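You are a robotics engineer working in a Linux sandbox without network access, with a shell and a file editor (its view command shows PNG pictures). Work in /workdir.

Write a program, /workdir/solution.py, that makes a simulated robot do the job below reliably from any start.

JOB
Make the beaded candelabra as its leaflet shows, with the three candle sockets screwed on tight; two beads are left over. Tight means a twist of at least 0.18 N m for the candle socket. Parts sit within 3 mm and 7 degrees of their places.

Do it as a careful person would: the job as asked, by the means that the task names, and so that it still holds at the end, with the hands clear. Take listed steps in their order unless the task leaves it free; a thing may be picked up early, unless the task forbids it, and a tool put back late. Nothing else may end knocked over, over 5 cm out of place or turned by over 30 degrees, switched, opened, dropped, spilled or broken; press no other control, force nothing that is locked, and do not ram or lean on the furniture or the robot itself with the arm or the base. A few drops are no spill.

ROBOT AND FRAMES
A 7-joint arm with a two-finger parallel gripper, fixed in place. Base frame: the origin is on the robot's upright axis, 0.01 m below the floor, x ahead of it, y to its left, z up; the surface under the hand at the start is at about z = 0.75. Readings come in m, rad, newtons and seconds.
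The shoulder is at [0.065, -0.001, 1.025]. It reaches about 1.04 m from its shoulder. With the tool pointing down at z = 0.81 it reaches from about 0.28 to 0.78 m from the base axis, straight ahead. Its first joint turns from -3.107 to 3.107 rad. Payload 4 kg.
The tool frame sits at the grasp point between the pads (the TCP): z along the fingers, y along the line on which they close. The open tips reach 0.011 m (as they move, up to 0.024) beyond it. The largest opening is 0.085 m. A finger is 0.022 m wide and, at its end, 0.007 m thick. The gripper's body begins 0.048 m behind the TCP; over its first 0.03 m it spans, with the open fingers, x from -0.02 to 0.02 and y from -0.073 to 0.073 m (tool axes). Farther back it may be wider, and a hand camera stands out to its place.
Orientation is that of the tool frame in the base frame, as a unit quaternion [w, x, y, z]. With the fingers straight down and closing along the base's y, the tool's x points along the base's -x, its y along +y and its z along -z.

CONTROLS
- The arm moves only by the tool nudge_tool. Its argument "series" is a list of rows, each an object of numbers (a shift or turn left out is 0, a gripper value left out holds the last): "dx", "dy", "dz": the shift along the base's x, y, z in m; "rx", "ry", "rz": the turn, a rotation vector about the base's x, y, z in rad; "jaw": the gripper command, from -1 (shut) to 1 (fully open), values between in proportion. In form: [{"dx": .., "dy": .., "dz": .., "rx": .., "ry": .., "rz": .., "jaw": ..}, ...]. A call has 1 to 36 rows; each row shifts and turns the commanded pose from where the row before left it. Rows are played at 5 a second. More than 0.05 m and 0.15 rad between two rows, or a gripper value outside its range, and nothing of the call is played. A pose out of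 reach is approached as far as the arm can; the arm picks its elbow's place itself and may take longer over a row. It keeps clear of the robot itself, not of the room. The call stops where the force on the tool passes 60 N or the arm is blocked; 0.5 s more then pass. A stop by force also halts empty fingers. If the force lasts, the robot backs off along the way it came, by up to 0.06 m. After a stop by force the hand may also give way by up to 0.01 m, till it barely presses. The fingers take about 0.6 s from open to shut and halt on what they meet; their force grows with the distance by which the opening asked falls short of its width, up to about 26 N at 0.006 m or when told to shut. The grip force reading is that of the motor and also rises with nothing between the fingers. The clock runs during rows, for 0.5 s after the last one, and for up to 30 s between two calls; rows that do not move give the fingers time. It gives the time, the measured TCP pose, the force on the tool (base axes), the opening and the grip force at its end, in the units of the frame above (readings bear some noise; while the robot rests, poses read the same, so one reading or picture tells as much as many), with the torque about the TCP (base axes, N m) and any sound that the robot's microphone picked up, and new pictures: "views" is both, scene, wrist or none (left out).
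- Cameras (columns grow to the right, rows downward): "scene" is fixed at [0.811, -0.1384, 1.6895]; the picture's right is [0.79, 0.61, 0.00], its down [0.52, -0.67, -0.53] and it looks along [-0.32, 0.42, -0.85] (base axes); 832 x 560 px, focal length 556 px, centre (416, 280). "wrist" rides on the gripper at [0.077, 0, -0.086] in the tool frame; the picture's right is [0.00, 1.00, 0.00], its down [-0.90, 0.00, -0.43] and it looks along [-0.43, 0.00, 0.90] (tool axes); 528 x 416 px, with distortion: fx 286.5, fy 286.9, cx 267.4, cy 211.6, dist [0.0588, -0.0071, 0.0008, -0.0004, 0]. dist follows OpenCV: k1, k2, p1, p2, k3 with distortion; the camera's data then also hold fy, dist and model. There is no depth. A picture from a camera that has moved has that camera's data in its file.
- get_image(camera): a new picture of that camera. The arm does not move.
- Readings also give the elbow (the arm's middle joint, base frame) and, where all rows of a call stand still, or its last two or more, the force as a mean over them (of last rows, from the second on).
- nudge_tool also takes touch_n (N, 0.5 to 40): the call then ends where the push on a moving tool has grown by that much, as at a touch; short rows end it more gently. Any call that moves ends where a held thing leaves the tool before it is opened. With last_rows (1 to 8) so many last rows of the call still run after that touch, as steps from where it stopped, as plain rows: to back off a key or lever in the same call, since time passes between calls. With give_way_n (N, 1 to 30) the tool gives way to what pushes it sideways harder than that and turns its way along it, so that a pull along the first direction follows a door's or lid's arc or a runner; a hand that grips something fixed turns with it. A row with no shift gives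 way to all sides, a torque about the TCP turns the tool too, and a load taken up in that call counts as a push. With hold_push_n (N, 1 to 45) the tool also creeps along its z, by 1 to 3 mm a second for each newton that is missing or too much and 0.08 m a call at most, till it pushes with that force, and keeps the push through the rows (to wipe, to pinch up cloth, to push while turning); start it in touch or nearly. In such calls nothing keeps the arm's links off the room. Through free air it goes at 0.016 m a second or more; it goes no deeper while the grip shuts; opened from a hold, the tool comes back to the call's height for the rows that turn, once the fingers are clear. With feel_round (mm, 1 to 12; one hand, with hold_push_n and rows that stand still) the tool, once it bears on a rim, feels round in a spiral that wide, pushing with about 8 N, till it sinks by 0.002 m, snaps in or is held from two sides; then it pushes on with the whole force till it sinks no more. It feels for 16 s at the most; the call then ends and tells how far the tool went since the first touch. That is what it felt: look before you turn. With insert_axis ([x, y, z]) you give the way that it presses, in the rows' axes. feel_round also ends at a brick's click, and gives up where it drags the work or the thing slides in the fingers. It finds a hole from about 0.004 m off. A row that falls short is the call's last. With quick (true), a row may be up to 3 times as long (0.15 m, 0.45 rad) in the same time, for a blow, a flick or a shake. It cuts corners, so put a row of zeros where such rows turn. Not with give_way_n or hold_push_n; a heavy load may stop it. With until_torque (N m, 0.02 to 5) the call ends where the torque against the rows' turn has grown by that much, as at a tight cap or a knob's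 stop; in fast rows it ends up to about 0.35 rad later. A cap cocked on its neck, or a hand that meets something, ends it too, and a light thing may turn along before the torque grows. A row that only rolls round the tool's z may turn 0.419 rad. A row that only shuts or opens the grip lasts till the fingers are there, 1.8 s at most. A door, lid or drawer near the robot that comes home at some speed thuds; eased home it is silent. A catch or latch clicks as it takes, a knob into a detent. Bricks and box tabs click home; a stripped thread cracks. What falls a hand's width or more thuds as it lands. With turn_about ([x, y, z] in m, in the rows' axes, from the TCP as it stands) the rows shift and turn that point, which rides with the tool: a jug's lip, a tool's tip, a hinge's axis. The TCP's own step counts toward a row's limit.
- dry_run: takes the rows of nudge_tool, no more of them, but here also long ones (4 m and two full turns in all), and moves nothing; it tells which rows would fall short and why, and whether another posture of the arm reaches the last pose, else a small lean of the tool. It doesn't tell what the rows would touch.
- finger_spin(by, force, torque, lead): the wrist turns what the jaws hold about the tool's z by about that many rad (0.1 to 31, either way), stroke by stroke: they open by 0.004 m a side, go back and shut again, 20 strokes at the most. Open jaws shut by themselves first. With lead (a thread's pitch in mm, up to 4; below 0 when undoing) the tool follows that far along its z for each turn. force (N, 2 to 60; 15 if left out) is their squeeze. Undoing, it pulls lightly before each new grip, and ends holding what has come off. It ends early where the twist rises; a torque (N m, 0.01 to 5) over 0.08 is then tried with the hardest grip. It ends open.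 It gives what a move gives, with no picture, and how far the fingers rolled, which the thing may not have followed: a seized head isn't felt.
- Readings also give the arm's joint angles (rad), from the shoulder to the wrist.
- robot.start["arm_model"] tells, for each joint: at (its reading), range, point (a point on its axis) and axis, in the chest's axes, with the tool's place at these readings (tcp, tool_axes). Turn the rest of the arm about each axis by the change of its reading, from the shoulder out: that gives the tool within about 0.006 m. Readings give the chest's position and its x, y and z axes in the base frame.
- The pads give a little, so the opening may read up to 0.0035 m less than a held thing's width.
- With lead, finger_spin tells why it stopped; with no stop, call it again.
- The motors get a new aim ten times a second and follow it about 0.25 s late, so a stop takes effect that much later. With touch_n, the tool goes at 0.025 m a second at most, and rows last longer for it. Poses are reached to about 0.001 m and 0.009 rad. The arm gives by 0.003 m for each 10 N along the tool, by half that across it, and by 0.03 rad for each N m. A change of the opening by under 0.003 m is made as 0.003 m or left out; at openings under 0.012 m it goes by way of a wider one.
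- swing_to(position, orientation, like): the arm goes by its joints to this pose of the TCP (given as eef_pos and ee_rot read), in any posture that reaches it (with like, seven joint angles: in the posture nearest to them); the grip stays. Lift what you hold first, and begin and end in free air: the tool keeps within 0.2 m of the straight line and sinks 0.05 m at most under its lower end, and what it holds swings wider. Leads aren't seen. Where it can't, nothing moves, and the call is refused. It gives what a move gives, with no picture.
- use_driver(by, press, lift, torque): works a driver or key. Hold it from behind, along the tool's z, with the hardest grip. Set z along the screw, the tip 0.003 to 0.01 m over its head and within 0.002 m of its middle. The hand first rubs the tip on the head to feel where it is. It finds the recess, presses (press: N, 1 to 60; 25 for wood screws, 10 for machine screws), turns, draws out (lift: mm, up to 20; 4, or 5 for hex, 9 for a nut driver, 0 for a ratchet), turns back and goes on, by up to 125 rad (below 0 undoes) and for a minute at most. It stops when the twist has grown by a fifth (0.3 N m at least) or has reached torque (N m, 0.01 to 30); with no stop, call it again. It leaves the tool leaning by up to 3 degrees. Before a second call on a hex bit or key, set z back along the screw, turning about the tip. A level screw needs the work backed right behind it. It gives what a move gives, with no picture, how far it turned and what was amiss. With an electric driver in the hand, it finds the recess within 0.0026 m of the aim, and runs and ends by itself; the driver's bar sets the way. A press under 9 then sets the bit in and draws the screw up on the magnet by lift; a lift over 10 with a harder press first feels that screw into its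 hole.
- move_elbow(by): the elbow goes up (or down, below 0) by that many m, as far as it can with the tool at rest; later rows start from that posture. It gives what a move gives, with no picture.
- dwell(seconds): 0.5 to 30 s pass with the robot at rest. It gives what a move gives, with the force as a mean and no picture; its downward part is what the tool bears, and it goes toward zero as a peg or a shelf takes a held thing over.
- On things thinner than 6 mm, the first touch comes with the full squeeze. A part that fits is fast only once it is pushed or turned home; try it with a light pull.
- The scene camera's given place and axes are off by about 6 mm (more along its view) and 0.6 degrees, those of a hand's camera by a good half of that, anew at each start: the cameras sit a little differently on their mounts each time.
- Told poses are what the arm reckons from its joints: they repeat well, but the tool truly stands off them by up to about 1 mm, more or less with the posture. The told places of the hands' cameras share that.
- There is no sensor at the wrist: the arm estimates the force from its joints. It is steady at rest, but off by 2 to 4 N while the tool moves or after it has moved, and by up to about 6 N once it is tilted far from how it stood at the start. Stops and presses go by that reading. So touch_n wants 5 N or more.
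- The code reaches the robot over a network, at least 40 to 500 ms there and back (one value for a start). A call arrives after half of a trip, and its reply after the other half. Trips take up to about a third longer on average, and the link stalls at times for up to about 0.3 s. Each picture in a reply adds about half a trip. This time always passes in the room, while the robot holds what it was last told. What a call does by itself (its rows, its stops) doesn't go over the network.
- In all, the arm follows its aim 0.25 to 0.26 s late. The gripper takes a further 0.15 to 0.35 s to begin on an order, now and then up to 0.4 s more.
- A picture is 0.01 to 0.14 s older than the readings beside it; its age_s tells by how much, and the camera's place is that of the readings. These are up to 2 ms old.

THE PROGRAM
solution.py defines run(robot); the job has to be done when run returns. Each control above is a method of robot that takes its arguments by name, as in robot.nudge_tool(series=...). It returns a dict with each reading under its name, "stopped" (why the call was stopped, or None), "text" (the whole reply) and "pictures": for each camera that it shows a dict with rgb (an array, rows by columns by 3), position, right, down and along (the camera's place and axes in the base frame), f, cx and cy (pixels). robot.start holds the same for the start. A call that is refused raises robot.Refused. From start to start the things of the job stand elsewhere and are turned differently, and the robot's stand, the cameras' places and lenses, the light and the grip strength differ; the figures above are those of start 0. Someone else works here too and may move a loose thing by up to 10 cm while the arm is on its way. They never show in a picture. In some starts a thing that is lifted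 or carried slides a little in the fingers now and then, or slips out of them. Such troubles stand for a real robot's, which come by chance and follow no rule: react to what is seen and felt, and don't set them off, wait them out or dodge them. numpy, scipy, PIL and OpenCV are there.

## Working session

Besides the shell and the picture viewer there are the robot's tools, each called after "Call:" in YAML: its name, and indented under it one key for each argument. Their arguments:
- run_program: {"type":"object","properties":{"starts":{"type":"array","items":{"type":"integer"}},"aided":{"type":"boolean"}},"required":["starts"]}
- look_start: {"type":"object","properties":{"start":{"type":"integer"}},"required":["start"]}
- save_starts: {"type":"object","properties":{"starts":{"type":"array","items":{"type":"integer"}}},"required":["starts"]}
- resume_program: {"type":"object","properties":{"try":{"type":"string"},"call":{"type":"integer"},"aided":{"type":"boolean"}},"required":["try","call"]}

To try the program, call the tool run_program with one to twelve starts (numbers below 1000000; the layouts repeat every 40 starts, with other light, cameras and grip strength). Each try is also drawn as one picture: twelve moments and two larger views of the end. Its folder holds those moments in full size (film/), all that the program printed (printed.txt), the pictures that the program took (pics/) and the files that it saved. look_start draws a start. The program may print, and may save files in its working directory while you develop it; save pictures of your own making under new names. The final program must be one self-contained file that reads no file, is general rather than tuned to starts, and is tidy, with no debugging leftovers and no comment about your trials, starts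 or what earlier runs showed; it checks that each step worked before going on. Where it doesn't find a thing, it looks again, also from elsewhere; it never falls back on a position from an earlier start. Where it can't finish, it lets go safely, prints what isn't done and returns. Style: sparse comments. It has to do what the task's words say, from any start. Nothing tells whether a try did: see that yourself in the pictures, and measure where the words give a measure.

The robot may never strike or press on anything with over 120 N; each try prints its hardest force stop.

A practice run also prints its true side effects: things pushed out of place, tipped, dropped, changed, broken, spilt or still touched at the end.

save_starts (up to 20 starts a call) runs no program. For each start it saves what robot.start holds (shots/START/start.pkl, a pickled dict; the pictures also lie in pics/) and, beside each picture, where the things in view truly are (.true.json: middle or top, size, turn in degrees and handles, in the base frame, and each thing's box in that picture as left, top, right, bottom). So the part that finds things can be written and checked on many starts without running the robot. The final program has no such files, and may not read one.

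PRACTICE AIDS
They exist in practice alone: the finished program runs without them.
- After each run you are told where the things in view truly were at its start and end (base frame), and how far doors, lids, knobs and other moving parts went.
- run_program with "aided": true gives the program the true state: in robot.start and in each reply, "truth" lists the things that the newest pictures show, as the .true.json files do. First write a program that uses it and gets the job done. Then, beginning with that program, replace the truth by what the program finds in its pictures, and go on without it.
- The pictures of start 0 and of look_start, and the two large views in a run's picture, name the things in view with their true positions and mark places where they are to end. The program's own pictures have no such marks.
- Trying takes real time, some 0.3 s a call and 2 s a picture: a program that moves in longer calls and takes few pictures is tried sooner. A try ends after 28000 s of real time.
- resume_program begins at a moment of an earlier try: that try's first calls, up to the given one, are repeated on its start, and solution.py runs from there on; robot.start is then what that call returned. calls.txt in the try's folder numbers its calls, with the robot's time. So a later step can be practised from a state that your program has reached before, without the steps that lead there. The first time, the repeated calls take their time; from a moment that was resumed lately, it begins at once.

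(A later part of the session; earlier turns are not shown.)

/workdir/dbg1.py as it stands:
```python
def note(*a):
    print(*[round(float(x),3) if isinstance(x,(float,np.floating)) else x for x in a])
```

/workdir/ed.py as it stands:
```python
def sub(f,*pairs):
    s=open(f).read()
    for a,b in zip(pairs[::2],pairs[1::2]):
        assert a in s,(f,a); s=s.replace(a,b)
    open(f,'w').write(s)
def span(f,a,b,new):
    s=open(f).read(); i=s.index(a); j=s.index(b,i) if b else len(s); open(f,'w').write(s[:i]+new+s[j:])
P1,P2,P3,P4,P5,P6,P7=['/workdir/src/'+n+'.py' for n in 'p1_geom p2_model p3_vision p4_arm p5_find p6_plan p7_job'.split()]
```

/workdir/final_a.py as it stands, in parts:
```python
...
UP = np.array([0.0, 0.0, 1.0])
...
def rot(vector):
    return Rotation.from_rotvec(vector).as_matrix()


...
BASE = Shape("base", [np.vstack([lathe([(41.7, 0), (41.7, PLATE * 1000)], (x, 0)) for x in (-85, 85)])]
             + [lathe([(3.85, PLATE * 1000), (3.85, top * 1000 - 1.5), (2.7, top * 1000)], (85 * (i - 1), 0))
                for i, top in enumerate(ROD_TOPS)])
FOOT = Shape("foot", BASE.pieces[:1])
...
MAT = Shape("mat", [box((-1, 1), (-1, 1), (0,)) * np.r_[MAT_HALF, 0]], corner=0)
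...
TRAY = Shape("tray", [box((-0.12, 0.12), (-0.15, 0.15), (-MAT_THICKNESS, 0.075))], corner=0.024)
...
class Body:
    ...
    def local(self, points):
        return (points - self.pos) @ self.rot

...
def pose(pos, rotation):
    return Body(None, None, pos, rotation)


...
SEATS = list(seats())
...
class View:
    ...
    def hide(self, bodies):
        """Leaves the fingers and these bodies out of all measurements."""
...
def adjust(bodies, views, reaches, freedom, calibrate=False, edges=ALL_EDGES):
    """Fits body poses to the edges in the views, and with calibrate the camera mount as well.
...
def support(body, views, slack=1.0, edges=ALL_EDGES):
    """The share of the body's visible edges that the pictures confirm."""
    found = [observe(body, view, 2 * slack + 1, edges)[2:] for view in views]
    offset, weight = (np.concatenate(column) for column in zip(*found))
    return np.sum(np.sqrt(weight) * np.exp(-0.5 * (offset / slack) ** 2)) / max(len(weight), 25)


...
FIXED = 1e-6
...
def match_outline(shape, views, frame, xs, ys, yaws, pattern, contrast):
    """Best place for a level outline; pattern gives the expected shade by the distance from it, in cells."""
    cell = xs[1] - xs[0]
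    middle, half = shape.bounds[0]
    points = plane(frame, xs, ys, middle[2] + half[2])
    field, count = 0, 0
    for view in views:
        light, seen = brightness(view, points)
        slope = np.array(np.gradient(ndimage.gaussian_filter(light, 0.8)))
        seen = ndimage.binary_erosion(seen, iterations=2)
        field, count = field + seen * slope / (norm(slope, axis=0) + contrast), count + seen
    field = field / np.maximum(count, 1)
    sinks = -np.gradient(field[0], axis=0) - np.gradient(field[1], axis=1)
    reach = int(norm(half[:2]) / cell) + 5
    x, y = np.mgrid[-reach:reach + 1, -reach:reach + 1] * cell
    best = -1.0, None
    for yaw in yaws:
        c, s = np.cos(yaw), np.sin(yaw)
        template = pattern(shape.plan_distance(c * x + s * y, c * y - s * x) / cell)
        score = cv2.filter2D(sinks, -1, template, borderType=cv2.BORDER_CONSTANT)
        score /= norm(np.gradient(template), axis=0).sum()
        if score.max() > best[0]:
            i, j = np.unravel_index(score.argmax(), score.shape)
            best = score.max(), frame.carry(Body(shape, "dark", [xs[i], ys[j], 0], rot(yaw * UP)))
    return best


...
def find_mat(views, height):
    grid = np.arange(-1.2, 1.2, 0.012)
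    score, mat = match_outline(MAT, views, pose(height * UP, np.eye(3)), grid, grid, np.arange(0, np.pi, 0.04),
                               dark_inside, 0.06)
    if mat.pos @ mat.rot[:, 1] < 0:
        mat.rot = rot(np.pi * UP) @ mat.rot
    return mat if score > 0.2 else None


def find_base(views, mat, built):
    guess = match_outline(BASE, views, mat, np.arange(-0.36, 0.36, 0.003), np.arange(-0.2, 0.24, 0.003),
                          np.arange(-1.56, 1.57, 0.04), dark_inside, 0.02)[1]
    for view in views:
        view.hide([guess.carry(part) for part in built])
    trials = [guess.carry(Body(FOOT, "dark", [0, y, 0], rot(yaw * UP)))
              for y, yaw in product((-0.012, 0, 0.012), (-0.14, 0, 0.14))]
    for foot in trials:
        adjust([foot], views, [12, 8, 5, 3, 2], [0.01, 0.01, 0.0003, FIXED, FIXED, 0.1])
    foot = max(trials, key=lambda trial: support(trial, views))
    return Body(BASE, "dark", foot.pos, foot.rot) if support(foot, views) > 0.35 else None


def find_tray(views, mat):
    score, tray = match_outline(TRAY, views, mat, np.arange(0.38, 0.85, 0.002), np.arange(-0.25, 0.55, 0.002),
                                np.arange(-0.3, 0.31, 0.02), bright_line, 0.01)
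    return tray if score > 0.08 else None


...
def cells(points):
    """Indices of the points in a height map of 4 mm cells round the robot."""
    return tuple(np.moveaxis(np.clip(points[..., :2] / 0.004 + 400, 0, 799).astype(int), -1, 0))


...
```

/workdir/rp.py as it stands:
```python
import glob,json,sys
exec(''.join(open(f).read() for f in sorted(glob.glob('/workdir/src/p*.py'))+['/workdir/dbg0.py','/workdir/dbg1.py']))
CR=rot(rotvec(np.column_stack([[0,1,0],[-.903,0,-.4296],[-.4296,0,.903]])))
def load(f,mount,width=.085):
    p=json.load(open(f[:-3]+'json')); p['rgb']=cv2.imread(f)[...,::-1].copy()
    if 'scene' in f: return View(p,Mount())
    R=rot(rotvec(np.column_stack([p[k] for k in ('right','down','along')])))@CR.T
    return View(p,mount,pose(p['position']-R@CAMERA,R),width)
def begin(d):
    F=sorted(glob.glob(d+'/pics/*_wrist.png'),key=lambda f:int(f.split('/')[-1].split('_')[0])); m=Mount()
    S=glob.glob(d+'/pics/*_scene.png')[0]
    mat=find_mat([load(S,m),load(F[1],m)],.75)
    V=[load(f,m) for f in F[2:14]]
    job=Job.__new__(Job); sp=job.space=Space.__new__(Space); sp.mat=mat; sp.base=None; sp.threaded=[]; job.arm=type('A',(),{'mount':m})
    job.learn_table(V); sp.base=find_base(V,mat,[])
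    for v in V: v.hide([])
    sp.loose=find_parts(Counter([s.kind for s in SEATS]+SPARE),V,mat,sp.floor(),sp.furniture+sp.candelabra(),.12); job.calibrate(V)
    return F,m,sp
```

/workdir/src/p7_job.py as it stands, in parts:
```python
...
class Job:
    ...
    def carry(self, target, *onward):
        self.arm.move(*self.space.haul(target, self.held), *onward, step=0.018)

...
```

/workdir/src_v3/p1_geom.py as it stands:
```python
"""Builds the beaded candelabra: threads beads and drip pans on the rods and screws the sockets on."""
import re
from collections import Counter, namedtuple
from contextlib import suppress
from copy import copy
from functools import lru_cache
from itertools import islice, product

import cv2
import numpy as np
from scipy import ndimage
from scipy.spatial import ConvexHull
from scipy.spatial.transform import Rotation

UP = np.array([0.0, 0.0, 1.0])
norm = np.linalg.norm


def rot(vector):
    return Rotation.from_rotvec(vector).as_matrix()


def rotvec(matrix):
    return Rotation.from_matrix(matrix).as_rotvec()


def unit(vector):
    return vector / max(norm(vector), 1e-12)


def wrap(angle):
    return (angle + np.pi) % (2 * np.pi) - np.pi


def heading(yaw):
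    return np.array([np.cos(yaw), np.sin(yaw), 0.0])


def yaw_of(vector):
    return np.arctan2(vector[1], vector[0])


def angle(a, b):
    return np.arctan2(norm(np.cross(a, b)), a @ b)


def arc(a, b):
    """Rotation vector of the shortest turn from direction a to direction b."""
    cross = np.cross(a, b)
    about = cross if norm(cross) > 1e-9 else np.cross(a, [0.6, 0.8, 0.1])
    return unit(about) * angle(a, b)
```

```bash
cd /workdir && cat src/p1_geom.py src/p2_model.py src/p3_vision.py
```

```text
"""Builds the beaded candelabra: threads beads and drip pans on the rods and screws the sockets on."""
from collections import Counter, namedtuple
from contextlib import suppress
from copy import copy
from functools import lru_cache
from itertools import islice, product

import cv2
import numpy as np
from scipy import ndimage
from scipy.spatial import ConvexHull
from scipy.spatial.transform import Rotation

UP = np.array([0.0, 0.0, 1.0])
norm = np.linalg.norm


def rot(vector):
    return Rotation.from_rotvec(vector).as_matrix()


def rotvec(matrix):
    return Rotation.from_matrix(matrix).as_rotvec()


def unit(vector):
    return vector / max(norm(vector), 1e-12)


def wrap(angle):
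    return (angle + np.pi) % (2 * np.pi) - np.pi


def heading(yaw):
    return np.array([np.cos(yaw), np.sin(yaw), 0.0])


def yaw_of(vector):
    return np.arctan2(vector[1], vector[0])


def angle(a, b):
    return np.arctan2(norm(np.cross(a, b)), a @ b)


def arc(a, b):
    """Rotation vector of the shortest turn from direction a to direction b."""
    cross = np.cross(a, b)
    about = cross if norm(cross) > 1e-9 else np.cross(a, [0.6, 0.8, 0.1])
    return unit(about) * angle(a, b)


# ---------------------------------------------------------------- the kit

def lathe(profile, centre=(0, 0), count=48):
    """Points of a round body from its (radius, height) profile in mm."""
    angles = np.linspace(0, 2 * np.pi, count, endpoint=False)
    return np.array([[centre[0] + r * np.cos(a), centre[1] + r * np.sin(a), z]
                     for r, z in profile for a in angles]) / 1000


def box(x, y, z):
    return np.array([[a, b, c] for a in x for b in y for c in z])


def beyond(a, b):
    """Signed distance to a corner, from the signed distances to its two faces."""
    return np.hypot(np.maximum(a, 0), np.maximum(b, 0)) + np.minimum(np.maximum(a, b), 0)


class Shape:
    """Convex pieces, circles (radius, height, facing) round the holes, and the corner radius in plan."""

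    def __init__(self, name, pieces, holes=(), corner=1.0):
        self.name, self.pieces, self.holes, self.corner = name, pieces, holes, corner
        self.points = np.vstack(pieces)
        self.radius = norm(self.points[:, :2], axis=1).max()
        self.height = np.ptp(self.points[:, 2])
        self.bounds = [((piece.max(0) + piece.min(0)) / 2, np.ptp(piece, axis=0) / 2) for piece in pieces]

    def plan_distance(self, x, y, piece=0):
        middle, half = self.bounds[piece]
        corner = min(self.corner, *half[:2])
        return beyond(abs(x - middle[0]) - half[0] + corner, abs(y - middle[1]) - half[1] + corner) - corner

    def distance(self, x, y, z):
        return np.min([beyond(self.plan_distance(x, y, i), abs(z - middle[2]) - half[2])
                       for i, (middle, half) in enumerate(self.bounds)], 0)


def bead_shape(name, radius, height, end_radius):
    last = np.arccos(end_radius / radius)
    profile = [(radius * np.cos(a), height / 2 * np.sin(a) / np.sin(last)) for a in np.linspace(-last, last, 21)]
    return Shape(name, [lathe(profile)], [(4.5, height / 2, 1), (4.5, -height / 2, -1)])


BALL = bead_shape("ball", 17.9, 31, 9)
BARREL = bead_shape("barrel", 13.95, 38, 10)
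SAUCER = bead_shape("saucer", 21.9, 17, 11.8)
PAN = Shape("drip pan", [lathe([(10, -6), (25.8, -3.9), (27.25, 6)])], [(4.45, -1.2, 1), (4.45, -6, -1)])
SOCKET = Shape("socket", [lathe([(12.4, -18.5), (13.4, -17.5), (13.4, 16.5)]), lathe([(14.3, 16.5), (14.3, 18.5)])],
               [(4, -18.5, -1), (10.85, 18.5, 1)])
ROD_PITCH, ROD_TOPS, PLATE = 0.085, (0.125, 0.174, 0.125), 0.02
BASE = Shape("base", [np.vstack([lathe([(41.7, 0), (41.7, PLATE * 1000)], (x, 0)) for x in (-85, 85)])]
             + [lathe([(3.85, PLATE * 1000), (3.85, top * 1000 - 1.5), (2.7, top * 1000)], (85 * (i - 1), 0))
                for i, top in enumerate(ROD_TOPS)])
FOOT = Shape("foot", BASE.pieces[:1])
MAT_HALF, MAT_THICKNESS = np.array([0.366, 0.161]), 0.01
MAT = Shape("mat", [box((-1, 1), (-1, 1), (0,)) * np.r_[MAT_HALF, 0]], corner=0)
BOARD = Shape("board", [box((-0.371, 0.371), (-0.166, 0.166), (-0.1, 0))], corner=0)
TABLE = Shape("table", [box((-2, 2), (-2, 2), (-1, -MAT_THICKNESS))], corner=0)
TRAY = Shape("tray", [box((-0.12, 0.12), (-0.15, 0.15), (-MAT_THICKNESS, 0.075))], corner=0.024)
LEAFLET = Shape("leaflet", [box((-0.228, 0.228), (-0.002, 0.1), (0, 0.315))], corner=0)
LEAFLET_LEAN = 0.51

# round the mat, clear of the walls beyond the tray and the leaflet
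WORK_AREA = Shape("work area", [box((-2, 0.57), (-2, 0.36), (0,))], corner=0)

# the leaflet's steps in their order: rod, colour, shape
STEPS = [(1, "purple", BARREL), (0, "teal", SAUCER), (2, "teal", SAUCER),
         (1, "cream", SAUCER), (0, "pink", BALL), (2, "pink", BALL),
         (1, "teal", BALL), (0, "cream", BARREL), (2, "cream", BARREL),
         (1, "pink", SAUCER), (1, "cream", BALL),
         (0, "gold", PAN), (0, "gold", SOCKET), (2, "gold", PAN), (2, "gold", SOCKET),
         (1, "gold", PAN), (1, "gold", SOCKET)]
FIRST_SEAT, RISE = 0.022, {SAUCER: 0.017, BALL: 0.0316, BARREL: 0.038, PAN: 0.0048, SOCKET: 0.037}
SPARE = [("orange", BALL), ("pink", BARREL)]


class Body:
    def __init__(self, shape, colour, pos, rotation=np.eye(3)):
        self.shape, self.colour = shape, colour
        self.pos, self.rot = np.array(pos, float), np.array(rotation, float)

    def __str__(self):
        return f"{self.colour} {self.shape.name}"

    @property
    def kind(self):
        return self.colour, self.shape

    @property
    def axis(self):
        return self.rot[:, 2]

    def copy(self):
        return Body(self.shape, self.colour, self.pos, self.rot)

    def world(self, points):
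        return np.asarray(points) @ self.rot.T + self.pos

    def local(self, points):
        return (points - self.pos) @ self.rot

    def distance(self, points):
        return self.shape.distance(*np.moveaxis(self.local(points), -1, 0))

    def plan_distance(self, points):
        return self.shape.plan_distance(*np.moveaxis(self.local(points), -1, 0)[:2])

    def carry(self, body):
        """A body given in this frame, in the base frame."""
        return Body(body.shape, body.colour, self.world(body.pos), self.rot @ body.rot)

    def relative(self, body):
        """A body given in the base frame, in this frame."""
        return Body(body.shape, body.colour, self.local(body.pos), self.rot.T @ body.rot)


def pose(pos, rotation):
    return Body(None, None, pos, rotation)


def shifted(body, shift):
    return Body(body.shape, body.colour, body.pos + shift, body.rot)


def seats():
    """Each step's part in its place, in the base's frame."""
    heights = [FIRST_SEAT] * 3
    for rod, colour, shape in STEPS:
        yield Body(shape, colour, [ROD_PITCH * (rod - 1), 0, heights[rod] + shape.height / 2])
        heights[rod] += RISE[shape]


SEATS = list(seats())


def finger_reach(width):
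    """How far the finger tips stand beyond the TCP at this opening."""
    return np.sqrt(0.0572 ** 2 - (width / 2 - 0.0049) ** 2) - 0.0325


def finger_pieces(width):
    tip, half = finger_reach(width), width / 2
    pad = np.vstack([box((-0.011, 0.011), (half, half + 0.0075), (tip,)),
                     box((-0.011, 0.011), (half, half + 0.015), (tip - 0.038,))])
    joint = box((-0.014, 0.014), (half + 0.002, half + 0.02), (tip - 0.036, tip - 0.05))
    outer = np.vstack([joint, box((-0.014, 0.014), (half + 0.02, half + 0.032), (tip - 0.05,)),
                       box((-0.014, 0.014), (0.04, 0.05 + 0.55 * half), (-0.075,))])
    inner = np.vstack([box((-0.02, 0.02), (half + 0.002, half + 0.014), (tip - 0.039,)),
                       box((-0.02, 0.02), (0.006, 0.02), (-0.075,))])
    return [piece * [1, side, 1] for side in (-1, 1) for piece in (pad, outer, inner)]


# ---------------------------------------------------------------- pictures

# hue range in degrees, and the saturations over which a colour sets in, once the mat is balanced to grey
COLOURS = {"teal": (155, 200, 0.2, 0.55), "purple": (255, 295, 0.14, 0.38), "pink": (320, 360, 0.14, 0.36),
           "orange": (15, 35, 0.4, 0.7), "gold": (24, 66, 0.26, 0.5), "gleam": (24, 75, 0.24, 0.46),
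           "cream": (30, 70, 0.06, 0.14)}


def sample(image, px):
    px = np.asarray(px, np.float32)
    if px.ndim == 2:
        return sample(image, px[None])[0] if len(px) else np.zeros((0,) + image.shape[2:])
    return cv2.remap(image, px[..., 0], px[..., 1], cv2.INTER_LINEAR)


def fill_hull(mask, px, value=1):
    corners = cv2.convexHull(np.round(np.clip(px, -4000, 4000) * 16).astype(np.int32))
    cv2.fillConvexPoly(mask, corners, value, shift=4)


class Mount:
    """What is learnt about a camera: its offset from the told pose and its white balance."""

    def __init__(self):
        self.offset = np.zeros(6)
        self.gain = np.ones(3, np.float32)


class View:
    def __init__(self, picture, mount, tool=None, width=None):
        self.rgb, self.mount, self.tool, self.width = picture["rgb"], mount, tool, width
        self.told_pos = np.array(picture["position"])
        self.told_rot = rot(rotvec(np.column_stack([picture[k] for k in ("right", "down", "along")])))
        self.focal = np.array([picture["f"], picture.get("fy", picture["f"])])
        self.centre = np.array([picture["cx"], picture["cy"]]) - 0.5
        self.dist = np.array(picture.get("dist", np.zeros(5)))
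        self.jitter = np.zeros(6)
        self.refresh()

    def place(self):
        offset = self.mount.offset + self.jitter
        self.pos, self.rot = self.told_pos + self.told_rot @ offset[:3], self.told_rot @ rot(offset[3:])

    def refresh(self):
        self.place()
        image = cv2.GaussianBlur(self.rgb.astype(np.float32) * self.mount.gain, (0, 0), 0.6)
        self.hsv = cv2.cvtColor(image, cv2.COLOR_RGB2HSV)
        self.image = image @ np.float32([[0.33, 1.2, 0.6], [0.33, -1.2, 0.6], [0.33, 0, -1.2]])
        self.tints = {}
        self.hide([])

    def project(self, points):
        local = (points - self.pos) @ self.rot
        x, y = np.moveaxis(local[..., :2] / np.maximum(local[..., 2:], 1e-3), -1, 0)
        k1, k2, p1, p2, k3 = self.dist
        r2 = np.minimum(x * x + y * y, 2.0)
        scale = 1 + r2 * (k1 + r2 * (k2 + r2 * k3)) + np.clip(2 * p1 * y + 2 * p2 * x, -0.1, 0.1)
        return np.stack([x * scale + p2 * r2, y * scale + p1 * r2], -1) * self.focal + self.centre

    def tint(self, colour):
        """How surely each pixel has this colour, from 0 to 1."""
        if colour not in self.tints:
            low, high, pale, rich = COLOURS[colour]
            hue, saturation, value = np.moveaxis(self.hsv, -1, 0)
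            if colour == "gleam":
                saturation = saturation * np.interp(self.rgb.max(2), (130, 210), (1, 3))
            if colour == "cream":
                saturation = np.minimum(saturation, 0.42 - saturation)
            tint = np.clip((saturation - pale) / (rich - pale), 0, 1) * (hue >= low) * (hue <= high) * (value > 18)
            if colour == "gleam":
                tint = np.maximum(tint, np.interp(self.rgb.min(2), (200, 220), (0, 0.5)))
            self.tints[colour] = tint.astype(np.float32)
        return self.tints[colour]

    def hide(self, bodies):
        """Leaves the fingers and these bodies out of all measurements."""
        pieces = [body.world(piece) for body in bodies for piece in body.shape.pieces]
        if self.tool is not None:
            pieces += [self.tool.world(piece) for piece in finger_pieces(self.width)]
        free = np.ones(self.rgb.shape[:2], np.uint8)
        for piece in pieces:
            fill_hull(free, self.project(piece), 0)
        self.free = cv2.erode(free, np.ones((7, 7), np.uint8), borderValue=0).astype(np.float32)

    def sees(self, px):
        return sample(self.free, px) > 0.99


def outline(body, view, count=60):
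    """Points on the body's silhouette, with their outward normals in the picture."""
    hulls = []
    for piece in body.shape.pieces:
        points = body.world(piece)
        flat = (points - view.pos) @ view.rot
        flat = (flat[:, :2] / np.maximum(flat[:, 2:], 1e-3) * view.focal).astype(np.float32)
        order = cv2.convexHull(flat, returnPoints=False)[:, 0]
        order = np.r_[order, order[0]]
        hulls.append((points[order], flat[order]))
    lengths = [np.r_[0, np.cumsum(norm(np.diff(flat, axis=0), axis=1))] for _, flat in hulls]
    spacing = np.clip(max(length[-1] for length in lengths) / count, 2, 5)
    spots, normals = [], []
    for (points, flat), length in zip(hulls, lengths):
        at = np.linspace(0, length[-1], int(np.clip(length[-1] / spacing, 8, 400)), endpoint=False)

        def along(values, shift=0.0):
            return np.column_stack([np.interp((at + shift) % length[-1], length, v) for v in values.T])

        keep, here = np.ones(len(at), bool), along(flat)
        for _, other in hulls:
            if other is not flat:
                keep &= [cv2.pointPolygonTest(other, tuple(p), False) < 0 for p in here]
        tangent = view.project(along(points, 0.7)) - view.project(along(points, -0.7))
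        spots.append(along(points)[keep])
        normals.append((tangent[:, ::-1] * [1, -1] / (norm(tangent, axis=1)[:, None] + 1e-9))[keep])
    return np.vstack(spots), np.vstack(normals)


def hole_outline(body, view):
    for radius, height, facing in body.shape.holes:
        if facing * unit(view.pos - body.pos) @ body.axis > 0.45:
            points = body.world(lathe([(radius, height)], count=20))
            px = view.project(points)
            tangent = np.roll(px, facing, 0) - np.roll(px, -facing, 0)
            return points, tangent[:, ::-1] * [1, -1] / (norm(tangent, axis=1)[:, None] + 1e-9)
    return np.zeros((0, 3)), np.zeros((0, 2))


OUTLINE, HOLE, ALL_EDGES = (outline,), (hole_outline,), (outline, hole_outline)


def find_edges(view, px, normals, reach, colour):
    """Offset along each normal to the edge of a region of this colour (or of a dark one), and its weight."""
    steps = np.arange(-reach - 2.5, reach + 2.6, 0.5)
    line = px[:, None] + steps[:, None] * normals[:, None]
    side = (normals[:, ::-1] * [1, -1])[:, None]
    profile = sum(sample(view.image, line + k * side) for k in (-0.8, 0, 0.8)) / 3
    slope = np.gradient(profile, 0.5, axis=1)
    if colour in COLOURS:
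        strength = norm(slope, axis=2)
        tints = view.tint("gleam" if colour == "gold" else colour)
        tint = (sample(tints, line + 0.8 * side) + sample(tints, line - 0.8 * side)) / 2
        inside, outside = np.maximum(tint[:, :-10], tint[:, 2:-8]), np.minimum(tint[:, 10:], tint[:, 8:-2])
        gate = np.clip(2 * (inside - outside), 0.03 * inside, 1)
    else:
        strength = np.maximum(slope[..., 0], 0)
        gate = np.clip(2 - norm(profile[:, 1:-9, 1:], axis=2) / 15, colour == "hole", 1)
    before, middle, after = strength[:, 4:-6], strength[:, 5:-5], strength[:, 6:-4]
    merit = np.sqrt(middle) * gate * (middle >= before) * (middle > after) * np.exp(-0.5 * (steps[5:-5] / reach) ** 2)
    best = np.arange(len(px)), merit.argmax(1)
    a, b, c = before[best], middle[best], after[best]
    offset = steps[5:-5][best[1]] + np.clip(0.25 * (a - c) / np.minimum(a - 2 * b + c, -1e-6), -0.5, 0.5)
    return offset, np.clip((b - 2) / 8, 0, 1) * np.minimum(gate[best], 1) * (merit[best] > 0)


def observe(body, view, reach, edges):
    """Edge measurements of a body: points, pixel gradients, offsets in pixels and weights."""
    found = [(np.zeros((0, 3)), np.zeros((0, 3)), np.zeros(0), np.zeros(0))]
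    for edge in edges:
        points, normals = edge(body, view)
        colour = body.colour if edge is outline else "hole"
        px = view.project(points)
        seen = view.sees(px)
        if seen.any():
            points, normals, px = points[seen], normals[seen], px[seen]
            gradient = ((view.project(points + 1e-4 * np.eye(3)[:, None]) - px) * normals).sum(2).T / 1e-4
            found.append((points, gradient) + find_edges(view, px, normals, reach, colour))
    return [np.concatenate(column) for column in zip(*found)]


def adjust(bodies, views, reaches, freedom, calibrate=False, edges=ALL_EDGES):
    """Fits body poses to the edges in the views, and with calibrate the camera mount as well.

    freedom holds the expected error of each pose: shift and turn in the base frame, as six deviations
    or as a covariance matrix."""
    size = 6 * len(bodies)
    freedom = np.asarray(freedom, float)
    stiffness = np.linalg.inv(np.diag(freedom ** 2) if freedom.ndim == 1 else freedom)
    camera = np.r_[np.repeat([4e-3, 8e-3] if calibrate else [1e-7, 1e-7], 3),
                   np.tile(np.repeat([4e-4, 1e-3] if calibrate else [1e-7, 1e-7], 3), len(views))]
    prior = np.diag(np.r_[np.zeros(size), camera ** -2.0])
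    prior[:size, :size] = np.kron(np.eye(len(bodies)), stiffness)
    moved = np.zeros(len(prior))
    if calibrate:
        moved[size:] = np.concatenate([views[0].mount.offset] + [view.jitter for view in views])
    for reach in reaches:
        blocks = []
        for j, view in enumerate(views):
            for i, body in enumerate(bodies):
                points, gradient, offset, weight = observe(body, view, reach, edges)
                if len(points):
                    own = np.hstack([gradient, np.cross(points - body.pos, gradient)])
                    eye = -np.hstack([gradient @ view.rot, np.cross(points - view.pos, gradient) @ view.rot])
                    index = np.r_[6 * i:6 * i + 6, size:size + 6, size + 6 * j + 6:size + 6 * j + 12]
                    blocks.append((index, np.hstack([own, eye, eye]), offset, weight))
        step = np.zeros(len(prior))
        for scale in (reach, reach / 2, reach / 4, reach / 4):
            matrix, vector = prior.copy(), -prior @ moved
            for index, jacobian, offset, weight in blocks:
                trust = weight / (1 + ((offset - jacobian @ step[index]) / scale) ** 2) ** 2 / 0.7 ** 2
                matrix[np.ix_(index, index)] += (jacobian.T * trust) @ jacobian
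                vector[index] += (jacobian.T * trust) @ offset
            step = np.linalg.solve(matrix, vector)
        moved += step
        for body, change in zip(bodies, step.reshape(-1, 6)):
            body.pos, body.rot = body.pos + change[:3], rot(change[3:]) @ body.rot
        if calibrate:
            views[0].mount.offset = moved[size:size + 6].copy()
            for view, jitter in zip(views, moved[size + 6:].reshape(-1, 6)):
                view.jitter = jitter.copy()
                view.place()


def support(body, views, slack=1.0, edges=ALL_EDGES):
    """The share of the body's visible edges that the pictures confirm."""
    found = [observe(body, view, 2 * slack + 1, edges)[2:] for view in views]
    offset, weight = (np.concatenate(column) for column in zip(*found))
    return np.sum(np.sqrt(weight) * np.exp(-0.5 * (offset / slack) ** 2)) / max(len(weight), 25)
```

```bash
cd /workdir && cat src/p4_arm.py src/p6_plan.py
```

```text
# ---------------------------------------------------------------- the arm

FULL_OPEN = 0.085
STRETCH = [0.6] * 6 + [1.5]
SHORT = "the arm fell short"


class Trouble(Exception):
    pass


def downward(yaw, pitch=0.0):
    """Tool pointing down with its camera towards yaw; pitch swings the fingers to the camera's side."""
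    return rot([0, 0, yaw]) @ np.diag([1.0, -1.0, -1.0]) @ rot([0, pitch, 0])


def stride(start, end, step):
    return max(norm(end.pos - start.pos) / step, norm(rotvec(end.rot @ start.rot.T)) / 0.149)


def between(start, end, count):
    turn = rotvec(end.rot @ start.rot.T)
    return [pose(start.pos + i / count * (end.pos - start.pos), rot(i / count * turn) @ start.rot)
            for i in range(1, count + 1)]


def paced(poses, step):
    """Evenly spaced poses along the way through these, one for each row of a move."""
    fine = poses[:1]
    for tool in poses[1:]:
        fine += between(fine[-1], tool, int(20 * stride(fine[-1], tool, step)) + 1)
    covered = np.cumsum([0] + [stride(a, b, step) for a, b in zip(fine, fine[1:])])
    marks = np.linspace(0, covered[-1], int(covered[-1] / 0.95) + 2)[1:-1]
    return [fine[i] for i in np.searchsorted(covered, marks)] + poses[-1:]


class Arm:
    def __init__(self, robot):
        self.robot, self.mount, self.area = robot, Mount(), None
        model = robot.start["arm_model"]
        joints = np.array(model["point"])
        self.shoulder = np.r_[joints[0, :2], joints[1, 2]] + robot.start["chest position"]
        self.upper, self.fore = norm(joints[3] - joints[1]), norm(joints[5] - joints[3])
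        self.hand = norm(model["tcp"] - joints[5])
        self.take(robot.start)
        self.aim, self.adrift = self.tool, False

    def take(self, reply):
        self.reply, self.width = reply, reply["grip_width"]
        self.tool = pose(reply["eef_pos"], Rotation.from_quat(np.roll(reply["ee_rot"], -1)).as_matrix())
        return reply["stopped"]

    def call(self, control, **options):
        try:
            return self.take(getattr(self.robot, control)(**options))
        except self.robot.Refused as refusal:
            raise Trouble(str(refusal)) from None

    def joints(self, tool, near=0.0):
        """Elbow-up joint angles for a pose, with the forearm's twist near the given one."""
        wrist = tool.pos - self.hand * tool.axis - self.shoulder
        a, b = self.upper, self.fore
        span = np.clip(norm(wrist), a - b + 1e-6, a + b - 1e-6)
        out = heading(yaw_of(wrist))
        shoulder = angle(wrist, UP) - np.arccos((a * a + span * span - b * b) / (2 * a * span))
        elbow = np.arccos((span * span - a * a - b * b) / (2 * a * b))
        forearm = np.sin(shoulder + elbow) * out + np.cos(shoulder + elbow) * UP
        level, hinge = np.cross(UP, out), unit(np.cross(forearm, tool.axis))
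        bend = angle(forearm, tool.axis)
        if (rot(-near * forearm) @ level) @ hinge < 0:
            hinge, bend = -hinge, -bend
        twist = -np.arctan2(np.cross(level, hinge) @ forearm, level @ hinge)
        roll = np.arctan2(hinge @ tool.rot[:, 0], -hinge @ tool.rot[:, 1])
        return np.array([yaw_of(wrist), shoulder, 0.0, elbow, twist, bend, roll])

    def tool_at(self, joints):
        side, shoulder, _, elbow, twist, bend, roll = joints
        upper = rot(side * UP) @ rot([0, shoulder, 0])
        fore = upper @ rot([0, elbow, 0])
        hand = fore @ rot(-twist * UP) @ rot([0, bend, 0]) @ rot((np.pi - roll) * UP)
        return pose(self.shoulder + (self.upper * upper + self.fore * fore + self.hand * hand) @ UP, hand)

    def strain(self, tool, easy=True):
        """How far a pose lies beyond the arm's range, about in rad; easy keeps the wrist bent downward."""
        _, shoulder, _, elbow, twist, bend, roll = self.joints(tool)
        out = self.upper * np.sin(shoulder) + self.fore * np.sin(shoulder + elbow)
        outside = self.area.plan_distance(tool.world([0 * UP, -self.hand * UP])).max() if self.area else 0
        return max(0, 3 * (0.19 - out), 10 * outside, 0.37 - elbow, elbow - 2.35, abs(bend) - 1.92, abs(roll) - 2.7,
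                   easy * (abs(twist) - 1.35), easy * (0.3 - bend))

    def reaches(self, tool):
        return self.strain(tool) == 0

    def sweep(self, start, end, count):
        """Poses from start to end with all joints turning evenly, so that they stay in range."""
        twist, _, roll = self.reply["joint angles"][4:]
        first, last = self.joints(start, twist), self.joints(end)
        first[6] = roll + wrap(first[6] - roll)
        return [start] + [self.tool_at(joints) for joints in np.linspace(first, last, count)[1:-1]] + [end]

    def follow(self, path, **options):
        """Plays one row for each pose; gives the reason if the robot stopped on the way."""
        start = self.aim
        rows = [dict(zip(("dx", "dy", "dz", "rx", "ry", "rz"),
                         np.r_[b.pos - a.pos, rotvec(b.rot @ a.rot.T)].round(7).tolist()))
                for a, b in zip([start] + path, path)]
        stopped = self.call("nudge_tool", series=rows, **options)
        self.aim = path[-1]
        short = not stopped and ("out of reach" in self.reply["text"] or stride(self.tool, self.aim, 0.02) > 0.5)
        if stopped and "on the row's line" in stopped:
            way = unit(self.aim.pos - start.pos)
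            self.aim = shifted(self.aim, way * ((self.tool.pos - self.aim.pos) @ way))
        elif stopped or short or self.adrift:
            self.aim = self.tool
        self.adrift = short
        return SHORT if short else stopped

    def move(self, *targets, step=0.045):
        """Goes through the targets in stretches, between which the elbow is kept from drifting aside."""
        path, setbacks = list(targets), 0
        while self.aim is not targets[-1]:
            path = paced([self.aim, *(path or targets[-1:])], step)
            turned = np.abs([self.joints(tool) for tool in path[:34]] - self.joints(self.aim)) / STRETCH
            stretch = path[:np.searchsorted(np.maximum.accumulate(turned.max(1)), 1) + 2]
            stopped = self.follow(stretch)
            if stopped and "robot's body" in self.reply["text"]:
                stopped = self.swing(self.aim) or SHORT
            setbacks += stopped is SHORT
            if stopped and (stopped is not SHORT or setbacks > 3):
                raise Trouble(stopped)
            path = path[np.argmin([stride(self.aim, tool, step) for tool in stretch]) + 1:]
            self.raise_elbow()

    def feel(self, target, step, touch=6):
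        """Moves straight on until the target or a touch; tells whether it touched."""
        count = min(int(stride(self.aim, target, step)) + 1, 36)
        stopped = self.follow(between(self.aim, target, count), touch_n=touch)
        if stopped and "force" not in stopped:
            raise Trouble(stopped)
        return bool(stopped)

    def rise_to(self, height, step=0.02):
        if height > self.aim.pos[2]:
            self.move(shifted(self.aim, (height - self.aim.pos[2]) * UP), step=step)

    def corrected(self, target):
        """The aim that makes up for most of the arm's present sag."""
        turn = rot(0.6 * rotvec(self.aim.rot @ self.tool.rot.T))
        return pose(target.pos + 0.8 * (self.aim.pos - self.tool.pos), turn @ target.rot)

    def raise_elbow(self):
        top = self.shoulder[2] + self.upper * np.cos(self.joints(self.tool)[1])
        if self.reply["elbow"][2] < top - 0.009:
            stopped = self.call("move_elbow", by=0.2)
            if stopped:
                self.aim = self.tool
                raise Trouble(stopped)

    def swing(self, tool):
        """Goes by the joints to a pose, in the usual posture."""
        stopped = self.call("swing_to", position=tool.pos.tolist(), like=self.joints(tool).tolist(),
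                            orientation=np.roll(Rotation.from_matrix(tool.rot).as_quat(), 1).tolist())
        self.aim, self.adrift = self.tool if stopped else tool, False
        return stopped

    def unwind(self, height):
        """Goes back to the usual posture, at this height, where the arm has left it."""
        if np.abs(self.joints(self.aim) - self.reply["joint angles"])[:6].max() > 1.2:
            with suppress(Trouble):
                self.rise_to(height)
                self.swing(pose(self.aim.pos, downward(yaw_of(self.aim.pos - self.shoulder))))

    def grip(self, opening):
        self.call("nudge_tool", series=[{"jaw": float(np.clip(2 * opening / FULL_OPEN - 1, -1, 1))}])

    def spin(self, **options):
        stopped = self.call("finger_spin", **options)
        self.aim = self.tool
        return stopped

    def twist(self):
        """Turns a small step clockwise; gives the torque against the turn."""
        self.follow([pose(self.aim.pos, rot(-0.03 * UP) @ self.aim.rot)])
        return self.reply["ft_torque"][2]

    def view(self):
        self.call("nudge_tool", series=[{"dx": 0.0}], views="wrist")
        return View(self.reply["pictures"]["wrist"], self.mount, self.tool, self.width)


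# ---------------------------------------------------------------- planning

CAMERA = np.array([0.077, 0.0, -0.086])
HAND = [box((-0.02, 0.02), (-0.04, 0.04), (-0.048, -0.08)), lathe([(40, -78), (42, -340)], count=12),
        box((-0.06, -0.03), (-0.022, 0.022), (-0.085, -0.14)), box((0.03, 0.09), (-0.048, 0.048), (-0.135, -0.17)),
        box((-0.015, 0.015), (-0.015, 0.015), (-0.026, 0.002)) @ rot([0, -0.444, 0]).T + CAMERA]
MAX_LEAN, HOVER, AIR, SKIM, CRUISE = 0.98, 0.06, 0.022, 0.014, 0.23

# rest: the part's pose after setting it down for a better grip, or None if this grip can thread it
Grip = namedtuple("Grip", "tool width opening room rest", defaults=[None])


def surface(piece, spacing):
    spots = []
    for a, b, c in piece[ConvexHull(piece).simplices]:
        count = int(max(norm(a - b), norm(b - c), norm(c - a)) / spacing) + 1
        i, j = np.triu_indices(count + 1)
        spots.append(a + np.outer(i / count, b - a) + np.outer(1 - j / count, c - a))
    spots = np.vstack(spots)
    return np.vstack([piece, spots[np.unique(np.round(spots / spacing), axis=0, return_index=True)[1]]])


@lru_cache(maxsize=None)
def hand_skin(width_mm):
    """Points on the hand in the tool frame, and the gap that each needs."""
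    points = np.vstack([surface(piece, 0.006) for piece in finger_pieces(width_mm / 1000)]
                       + [surface(piece, 0.012) for piece in HAND])
    return points, np.clip(-0.08 * points[:, 2], 0, 0.008)


@lru_cache(maxsize=None)
def skin(shape):
    return np.vstack([surface(piece, 0.004) for piece in shape.pieces])


def cells(points):
    """Indices of the points in a height map of 4 mm cells round the robot."""
    return tuple(np.moveaxis(np.clip(points[..., :2] / 0.004 + 400, 0, 799).astype(int), -1, 0))


def standing(part):
    return tilt(part) < 0.01


class Space:
    """What stands on the table, and where the hand can go among it."""

    def __init__(self, arm, mat):
        self.arm, self.mat, self.easy = arm, mat, True
        arm.area = Body(WORK_AREA, None, mat.pos, mat.rot)
        self.furniture, self.base, self.threaded, self.loose = [], None, [], []

    def floor(self):
        levels = (TABLE, self.mat), (BOARD, self.mat), (FOOT, self.base)
        return [Body(shape, None, frame.pos, frame.rot) for shape, frame in levels if frame]

    def candelabra(self):
        return [self.base] + [self.base.carry(part) for part in self.threaded] if self.base else []

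    def things(self, without=None):
        return self.furniture + self.candelabra() + [part for part in self.loose if part is not without]

    def clearance(self, tool, width, bodies):
        points, gaps = hand_skin(round(width * 1000))
        points, least = tool.world(points), 0.05
        for body in bodies:
            near = np.sum((points - body.pos) ** 2, axis=1) < (body.shape.radius + body.shape.height + 0.05) ** 2
            if near.any():
                least = min(least, np.min(body.distance(points[near]) - gaps[near]))
        return least

    def within_reach(self, tool):
        """The nearest pose along the arm's line that the arm can take, or None."""
        out = heading(self.arm.joints(tool)[0])
        poses = (shifted(tool, step * out) for step in sorted(np.arange(-0.2, 0.11, 0.01), key=abs))
        return next((moved for moved in poses if self.arm.reaches(moved)), None)

    def route(self, target, width):
        """A free path for the empty hand, from over the present pose to over the target."""
        start, bodies = self.arm.aim, self.floor() + self.things()
        far = norm((target.pos - start.pos)[:2]) > 0.15
        for height in self.mat.pos[2] + np.arange(CRUISE if far else 0.05, 0.42, 0.03):
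            ends = [shifted(end, max(height - end.pos[2], 0) * UP) for end in (start, target)]
            across = self.arm.sweep(*(self.within_reach(end) or end for end in ends), 30)
            if all(self.clearance(tool, width, bodies) > AIR for tool in across):
                return across
        raise Trouble("there is no free way for the hand")

    def relief(self):
        """The lowest safe height over each spot of the table, for three widths of margin."""
        heights = np.full((800, 800), self.mat.pos[2])
        for body in self.things():
            points = body.world(skin(body.shape))
            np.maximum.at(heights, cells(points), points[:, 2])
        return np.array([cv2.dilate(heights + SKIM, cv2.getStructuringElement(cv2.MORPH_ELLIPSE, (size, size)))
                         for size in (5, 7, 9)])

    def haul(self, target, held):
        """A path for a held part that stays low over the mat and away from the table's edge."""
        relief, turns = self.relief(), self.arm.sweep(self.arm.aim, target, 50)
        hand = hand_skin(round(self.arm.width * 1000))[0]
        points = np.vstack([hand[hand[:, 2] > -0.24], held.world(skin(held.shape)[::3])]) - held.pos
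        clouds = np.array([points @ tool.rot.T for tool in turns])
        swung = np.array([tool.world(held.pos) for tool in turns])
        line, phase = np.linspace(swung[0], swung[-1], 50), np.linspace(0, np.pi, 50)[:, None]
        side = np.cross(UP, line[-1] - line[0])
        margin = np.minimum(np.sin(phase) * norm(side) / 0.08, 2).astype(int)
        options = []
        for track in [swung] + [line + side * (bow * np.sin(phase) + wave * np.sin(2 * phase))
                                for bow, wave in product(np.linspace(-0.6, 0.6, 13), np.linspace(-0.24, 0.24, 5))]:
            track = track * [1, 1, 0]
            needed = np.max(relief[(margin, *cells(clouds + track[:, None]))] - clouds[..., 2], axis=1)
            track[:, 2] = ndimage.grey_closing(ndimage.maximum_filter(needed, 3), 5)
            path = [pose(place - tool.rot @ held.pos, tool.rot) for place, tool in zip(track, turns)]
            way = np.vstack([line[0], track, line[-1]])
            _, y, height = self.mat.local(way).T
            over_things = relief[0][cells(way)] > self.mat.pos[2] + SKIM + 0.025
            risk = height * (1 + over_things + ((y - 0.05) / 0.11) ** 2)
            cost = (risk[1:] + risk[:-1]) @ norm(np.diff(way, axis=0), axis=1)
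            options.append((cost + 2 * sum(self.arm.strain(tool) ** 2 for tool in path[2::5]), path))
        return min(options, key=lambda option: option[0])[1] + [target]

    def outlook(self, point, ray):
        """A pose from which the camera sees the point closely, as nearly along the ray as can be."""
        options = []
        for yaw, pitch, distance in product(np.arange(16) * np.pi / 8, (-0.5, -0.25, 0, 0.4, 0.7, 0.95),
                                            (HOVER, 0.1, 0.15, 0.22)):
            rotation = downward(yaw_of(-ray) + yaw, pitch)
            tool = pose(point + rotation @ [0, 0, -distance - 0.015], rotation)
            cost = angle(point - tool.world(CAMERA), ray) + 3 * distance + 0.1 * abs(pitch)
            options.append((cost, tool))
        bodies, screens = self.floor() + self.things(), self.furniture + self.candelabra()
        for _, tool in sorted(options, key=lambda option: option[0]):
            if self.arm.reaches(tool) and self.clearance(tool, self.arm.width, bodies) > 0.012:
                eye = tool.world(CAMERA)
                sight = np.linspace(point + 0.04 * unit(eye - point), eye, 30)
                if all(screen.distance(sight).min() > 0.008 for screen in screens):
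                    return tool
        raise Trouble("there is no place to look from")

    def grip_pose(self, part, across, pitch, width):
        """The tool closing along across, pitched about that line, as deep as the floor allows."""
        along = rot(pitch * across) @ unit(across * across[2] - UP)
        rotation = np.column_stack([np.cross(across, along), across, along])
        waist = part.world([0, 0, {PAN: np.copysign(0.005, part.axis[2]), SOCKET: 0.004}.get(part.shape, 0)])
        waist -= across * (across @ (waist - part.pos))
        if standing(part):
            waist[2] += np.clip(ground(self.floor(), part.pos) + part.shape.height / 2 - part.pos[2], 0, 0.003)
        if part.shape in (PAN, SAUCER):
            waist[2] += 0.006 * np.sin(pitch) ** 2
        tool = pose(waist - {BARREL: 0.014}.get(part.shape, 0.011) * along, rotation)
        for _ in range(2):
            tool.pos -= along * max(0.002 - self.clearance(tool, width, self.floor()), 0) / -along[2]
        return tool if finger_reach(width) - tool.local(waist)[2] > 0.003 else None

    def room(self, tool, width, opening, part):
        """Clearance of the open hand at a grip and on its way there, or -1 if the arm can't do it."""
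        way = [shifted(tool, -back * tool.axis) for back in (0, HOVER / 2, HOVER)]
        if any(self.arm.strain(stop, self.easy) for stop in way) or self.clearance(tool, width, self.floor()) < 0.001:
            return -1
        return min(self.clearance(stop, opening, self.things(part)) for stop in way)

    def grips(self, part, choices):
        """The grips that fit among the choices of (cost, closing line, pitch, width), best first."""
        found = []
        for cost, across, pitch, width in choices:
            tool = self.grip_pose(part, across, pitch, width)
            if tool is not None and angle(tool.axis, -UP) < MAX_LEAN:
                for play, penalty in ((0.016, 0), (0.009, 0.5)):
                    room = self.room(tool, width, width + play, part)
                    if room > 0.0015:
                        cost += penalty + 100 * max(0.012 - room, 0) + 0.03 * abs(abs(self.arm.joints(tool)[6]) - 1)
                        found.append((cost + (not self.arm.reaches(tool)), Grip(tool, width, width + play, room)))
                        break
        return [grip for _, grip in sorted(found, key=lambda pair: pair[0])]

    def free_spots(self, part):
        points = plane(self.mat, np.arange(-0.32, 0.33, 0.02), np.arange(-0.12, 0.13, 0.02), 0.012).reshape(-1, 3)
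        room = np.min([body.distance(points) for body in self.things(part)], 0)
        room = np.minimum(room, self.base.distance(points) - 0.015)
        reach = norm((points - self.arm.shoulder)[:, :2], axis=1)
        cost = (4 * np.maximum(0.08 - room, 0) + np.maximum(abs(reach - 0.48) - 0.1, 0)
                + 0.2 * norm(points - part.pos, axis=1) + 0.3 * abs(self.mat.local(points)[:, 1]))
        spots = []
        for i in np.argsort(cost):
            if room[i] > 0.036 and all(norm(points[i] - spot) > 0.05 for spot in spots):
                spots.append(points[i])
        return spots[:6]

    def rests(self, part, grip, slope, spots):
        """Poses in which this grip can set the part down with its axis at this slope from upright."""
        held, across = grip.tool.relative(part), grip.tool.rot[:, 1]
        level = rot(arc(across, unit(across * [1, 1, 0]))) @ grip.tool.rot
        turned = [level @ rot([0, pitch, 0]) for pitch in sorted(np.arange(-2, 2, 0.02), key=abs)]
        turned = [r for r in turned if angle(r[:, 2], -UP) < (1.35 if part.shape is PAN else MAX_LEAN)]
        rotation = min(turned, key=lambda r: abs(angle(r @ held.axis, UP) - slope) + 0.05 * angle(r[:, 2], -UP))
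        if abs(angle(rotation @ held.axis, UP) - slope) > 0.06:
            return
        for spot in spots:
            options = []
            for yaw in np.arange(12) * np.pi / 6:
                rest = resting(part.shape, part.colour, spot, rotation @ held.axis, self.floor())
                rest.rot = rot(yaw * UP) @ rotation @ held.rot
                tool = rest.carry(part.relative(grip.tool))
                room = self.room(tool, grip.width, grip.opening, part)
                if room > 0.006 and self.arm.reaches(tool):
                    options.append((0.003 * norm(self.arm.joints(tool)[[4, 6]]) - min(room, 0.025), rest))
            yield from (rest for _, rest in sorted(options, key=lambda option: option[0]))

    def plan(self, part, direct=True, staged=True):
        """A grip from above on a standing part, or else one that sets the part down better."""
        frame, width = rot(arc(UP, part.axis)), 2 * part.shape.radius
        start = yaw_of(part.axis) + np.pi / 2
        lines = [frame @ heading(start + yaw) for yaw in np.arange(24) * np.pi / 12]
        lines = [across for across in lines if abs(across[2]) < 0.55]
        if direct and standing(part):
            for grip in self.grips(part, [(0, across, 0, width) for across in lines]):
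                return grip
        choices = []
        for across, pitch in product(lines, np.arange(-6, 7) * 0.16):
            skew = angle(rot(pitch * across) @ unit(UP - across * across[2]), part.axis)
            choices.append((pitch ** 2 + skew ** 2 + 2 * abs(across[2]), across, pitch, width))
        if abs(part.axis[2]) < 0.5 and part.shape in (BARREL, SOCKET):
            choices += [(6 + pitch ** 2, end * part.axis, pitch, part.shape.height)
                        for end, pitch in product((-1, 1), np.arange(-6, 7) * 0.16)]
        grips, spots, flat = self.grips(part, choices), self.free_spots(part), part.shape in (PAN, SAUCER)
        for slope in (0, 0.25, 0.6, 1.2, 1.3) if flat else (0, np.pi / 2)[:staged + 1]:
            for grip in grips:
                for rest in islice(self.rests(part, grip, slope, spots), 24):
                    if flat or slope == 0 or self.can_stand(part, rest):
                        return grip._replace(rest=rest)
        return None

    def awkward_plan(self, part):
        """A plan that may take the part with a nearly straight wrist."""
        bold = copy(self)
        bold.easy = False
        return bold.plan(part)

    def can_stand(self, part, rest):
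        later = copy(self)
        later.loose = [other for other in self.loose if other is not part]
        return later.plan(rest, staged=False) is not None

    def gets_shut_in(self, part):
        """Whether a part is better moved now, before the candelabra grows in the hand's way."""
        later = copy(self)
        later.threaded = SEATS[:max(i for i, seat in enumerate(SEATS) if seat.kind == part.kind)]
        later.loose = [part]
        then = later.plan(part)
        room = then.room if then else 0
        now = room < 0.01 and self.plan(part, direct=False)
        return bool(now) and now.room > room + 0.002
```

```bash
cd /workdir && cp -r src src_v4 && cat > e40.py <<'EOF'
from ed import *
sub(P5,'''    """Best place for a level outline; pattern gives the expected shade by the distance from it, in cells."""''',
'''    """Scored places for a level outline, best first; pattern gives the shade by the distance from it, in cells."""''',
'''    best = -1.0, None
    for yaw in yaws:
''','''    best, turns = np.full(sinks.shape, -1.0), np.zeros(sinks.shape)
    for yaw in yaws:
''',
'''        if score.max() > best[0]:
            i, j = np.unravel_index(score.argmax(), score.shape)
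            best = score.max(), frame.carry(Body(shape, "dark", [xs[i], ys[j], 0], rot(yaw * UP)))
    return best
''','''        best, turns = np.maximum(best, score), np.where(score > best, yaw, turns)
    peaks = np.argwhere(best == ndimage.maximum_filter(best, 15))
    for i, j in peaks[np.argsort(-best[tuple(peaks.T)])]:
        yield best[i, j], frame.carry(Body(shape, "dark", [xs[i], ys[j], 0], rot(turns[i, j] * UP)))
''',
'''    score, mat = match_outline(MAT, views, pose(height * UP, np.eye(3)), grid, grid, np.arange(0, np.pi, 0.04),
                               dark_inside, 0.06)
''','''    score, mat = next(match_outline(MAT, views, pose(height * UP, np.eye(3)), grid, grid, np.arange(0, np.pi, 0.04),
                                    dark_inside, 0.06))
''',
'''    score, tray = match_outline(TRAY, views, mat, np.arange(0.38, 0.85, 0.002), np.arange(-0.25, 0.55, 0.002),
                                np.arange(-0.3, 0.31, 0.02), bright_line, 0.01)
''','''    score, tray = next(match_outline(TRAY, views, mat, np.arange(0.38, 0.85, 0.002), np.arange(-0.25, 0.55, 0.002),
                                     np.arange(-0.3, 0.31, 0.02), bright_line, 0.01))
''')
span(P5,'def find_base(','def find_tray(','''def fit_foot(guess, views, built):
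    """The base's plate fitted near a guess, with the share of its edges that are seen."""
    for view in views:
        view.hide([guess.carry(part) for part in built])
    trials = [guess.carry(Body(FOOT, "dark", [0, y, 0], rot(yaw * UP)))
              for y, yaw in product((-0.012, 0, 0.012), (-0.14, 0, 0.14))]
    for foot in trials:
        adjust([foot], views, [12, 8, 5, 3, 2], [0.01, 0.01, 0.0003, FIXED, FIXED, 0.1])
    return max(((support(foot, views), foot) for foot in trials), key=lambda fit: fit[0])


def find_base(views, mat, built):
    guesses = match_outline(BASE, views, mat, np.arange(-0.36, 0.36, 0.003), np.arange(-0.2, 0.24, 0.003),
                            np.arange(-1.56, 1.57, 0.04), dark_inside, 0.02)
    base, best = None, 0.35
    for _, guess in islice(guesses, 12):
        score, foot = fit_foot(guess, views, built)
        note("base", _, score, mat.local(foot.pos))
        if score > best:
            base, best = Body(BASE, "dark", foot.pos, foot.rot), score
        if best > 0.6:
            break
    return base


''')
EOF
python e40.py
cat > t34.py <<'EOF'
import time
exec(open('rp.py').read())
F,m,sp=begin('runs/031_start2044'); mat=sp.mat
for k in (-36,-24,-12):
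    V=[load(f,m) for f in F[k:(k+12) or None]]
    t=time.time(); b=find_base(V,mat,SEATS[:10]); print(b and (b.pos-sp.base.pos)*1000, time.time()-t)
EOF
export OMP_NUM_THREADS=1 OPENBLAS_NUM_THREADS=1; python t34.py; cat dbg0.py dbg1.py | head -60
```

```text
mat 0.598 [0.48  0.336 0.75 ]
leaflet 0.501 [ 0.008  0.221 -0.01 ] -0.145
tray 0.4 [ 0.544  0.206 -0.   ] [0. 0. 0.]
base 0.389 0.871 [0.    0.045 0.001]
    gold socket 0.918 [ 0.412 -0.123  0.004] [-0.837 -0.545  0.041] 3
    gold socket 0.914 [ 0.082 -0.126  0.014] [0.735 0.678 0.008] 2
    gold socket 0.881 [0.009 0.129 0.014] [ 0.45  -0.893  0.004] 1
calibrated [ 0.592 -2.086  0.48  -0.846  0.941 -1.179] [0.495 0.332 0.741] [0.528 0.363 0.741]
base 0.359 0.153 [ 0.198 -0.12   0.   ]
base 0.346 0.787 [0.    0.045 0.001]
[ 0.128 -0.103 -0.17 ] 1.191864013671875
base 0.427 0.114 [ 0.184 -0.115 -0.   ]
base 0.379 0.79 [0.    0.045 0.   ]
[ 0.135  0.113 -0.411] 1.1017253398895264
base 0.423 0.155 [ 0.191 -0.119 -0.   ]
base 0.375 0.769 [0.001 0.045 0.   ]
[ 0.523  0.026 -0.42 ] 1.0593445301055908

import time, pickle
np.set_printoptions(suppress=True, precision=3, linewidth=200, legacy="1.25")
class Spy:
    def __init__(s, robot):
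        s.r = robot; s.start = robot.start; s.Refused = robot.Refused; s.log = [('start', {}, robot.start)]; s.n = 0; s.t0 = time.time()
    def __getattr__(s, name):
        def f(**k):
            t = time.time(); s.n += 1
            try: l = getattr(s.r, name)(**k)
            except s.Refused as e:
                s.log.append((name, k, str(e))); print(f'  #{s.n} {name} REFUSED {e}'); raise
            s.log.append((name, k, l))
            skip = ('stopped', 'text', 't', 'eef_pos', 'ee_rot', 'force', 'ft_torque', 'grip_width', 'gripper_force', 'joint angles', 'elbow', 'chest position', 'chest axes', 'truth', 'pictures', "joints allow a turn about the tool's z of", 'mean force', 'taken')
            ex = {a: b for a, b in l.items() if a not in skip and not a.startswith('stopped')}
            o = {a: b for a, b in k.items() if a not in ('series', 'position', 'orientation', 'like')}
            print(f"  #{s.n} {name[:5]} {len(k.get('series', ()))} {o or ''} t={l.get('t')} p={l.get('eef_pos')} F={l.get('force')} w={l.get('grip_width')} {(l['stopped'] or '')[:s.cut]} {ex or ''} real={time.time() - t:.1f}")
            return l
        return f
    cut = 70
    def save(s):
        pickle.dump(s.log, open('log.pkl', 'wb')); print('real time', round(time.time() - s.t0)); print(' ' * 3000)
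def note(*a):
    print(*[round(float(x),3) if isinstance(x,(float,np.floating)) else x for x in a])
```

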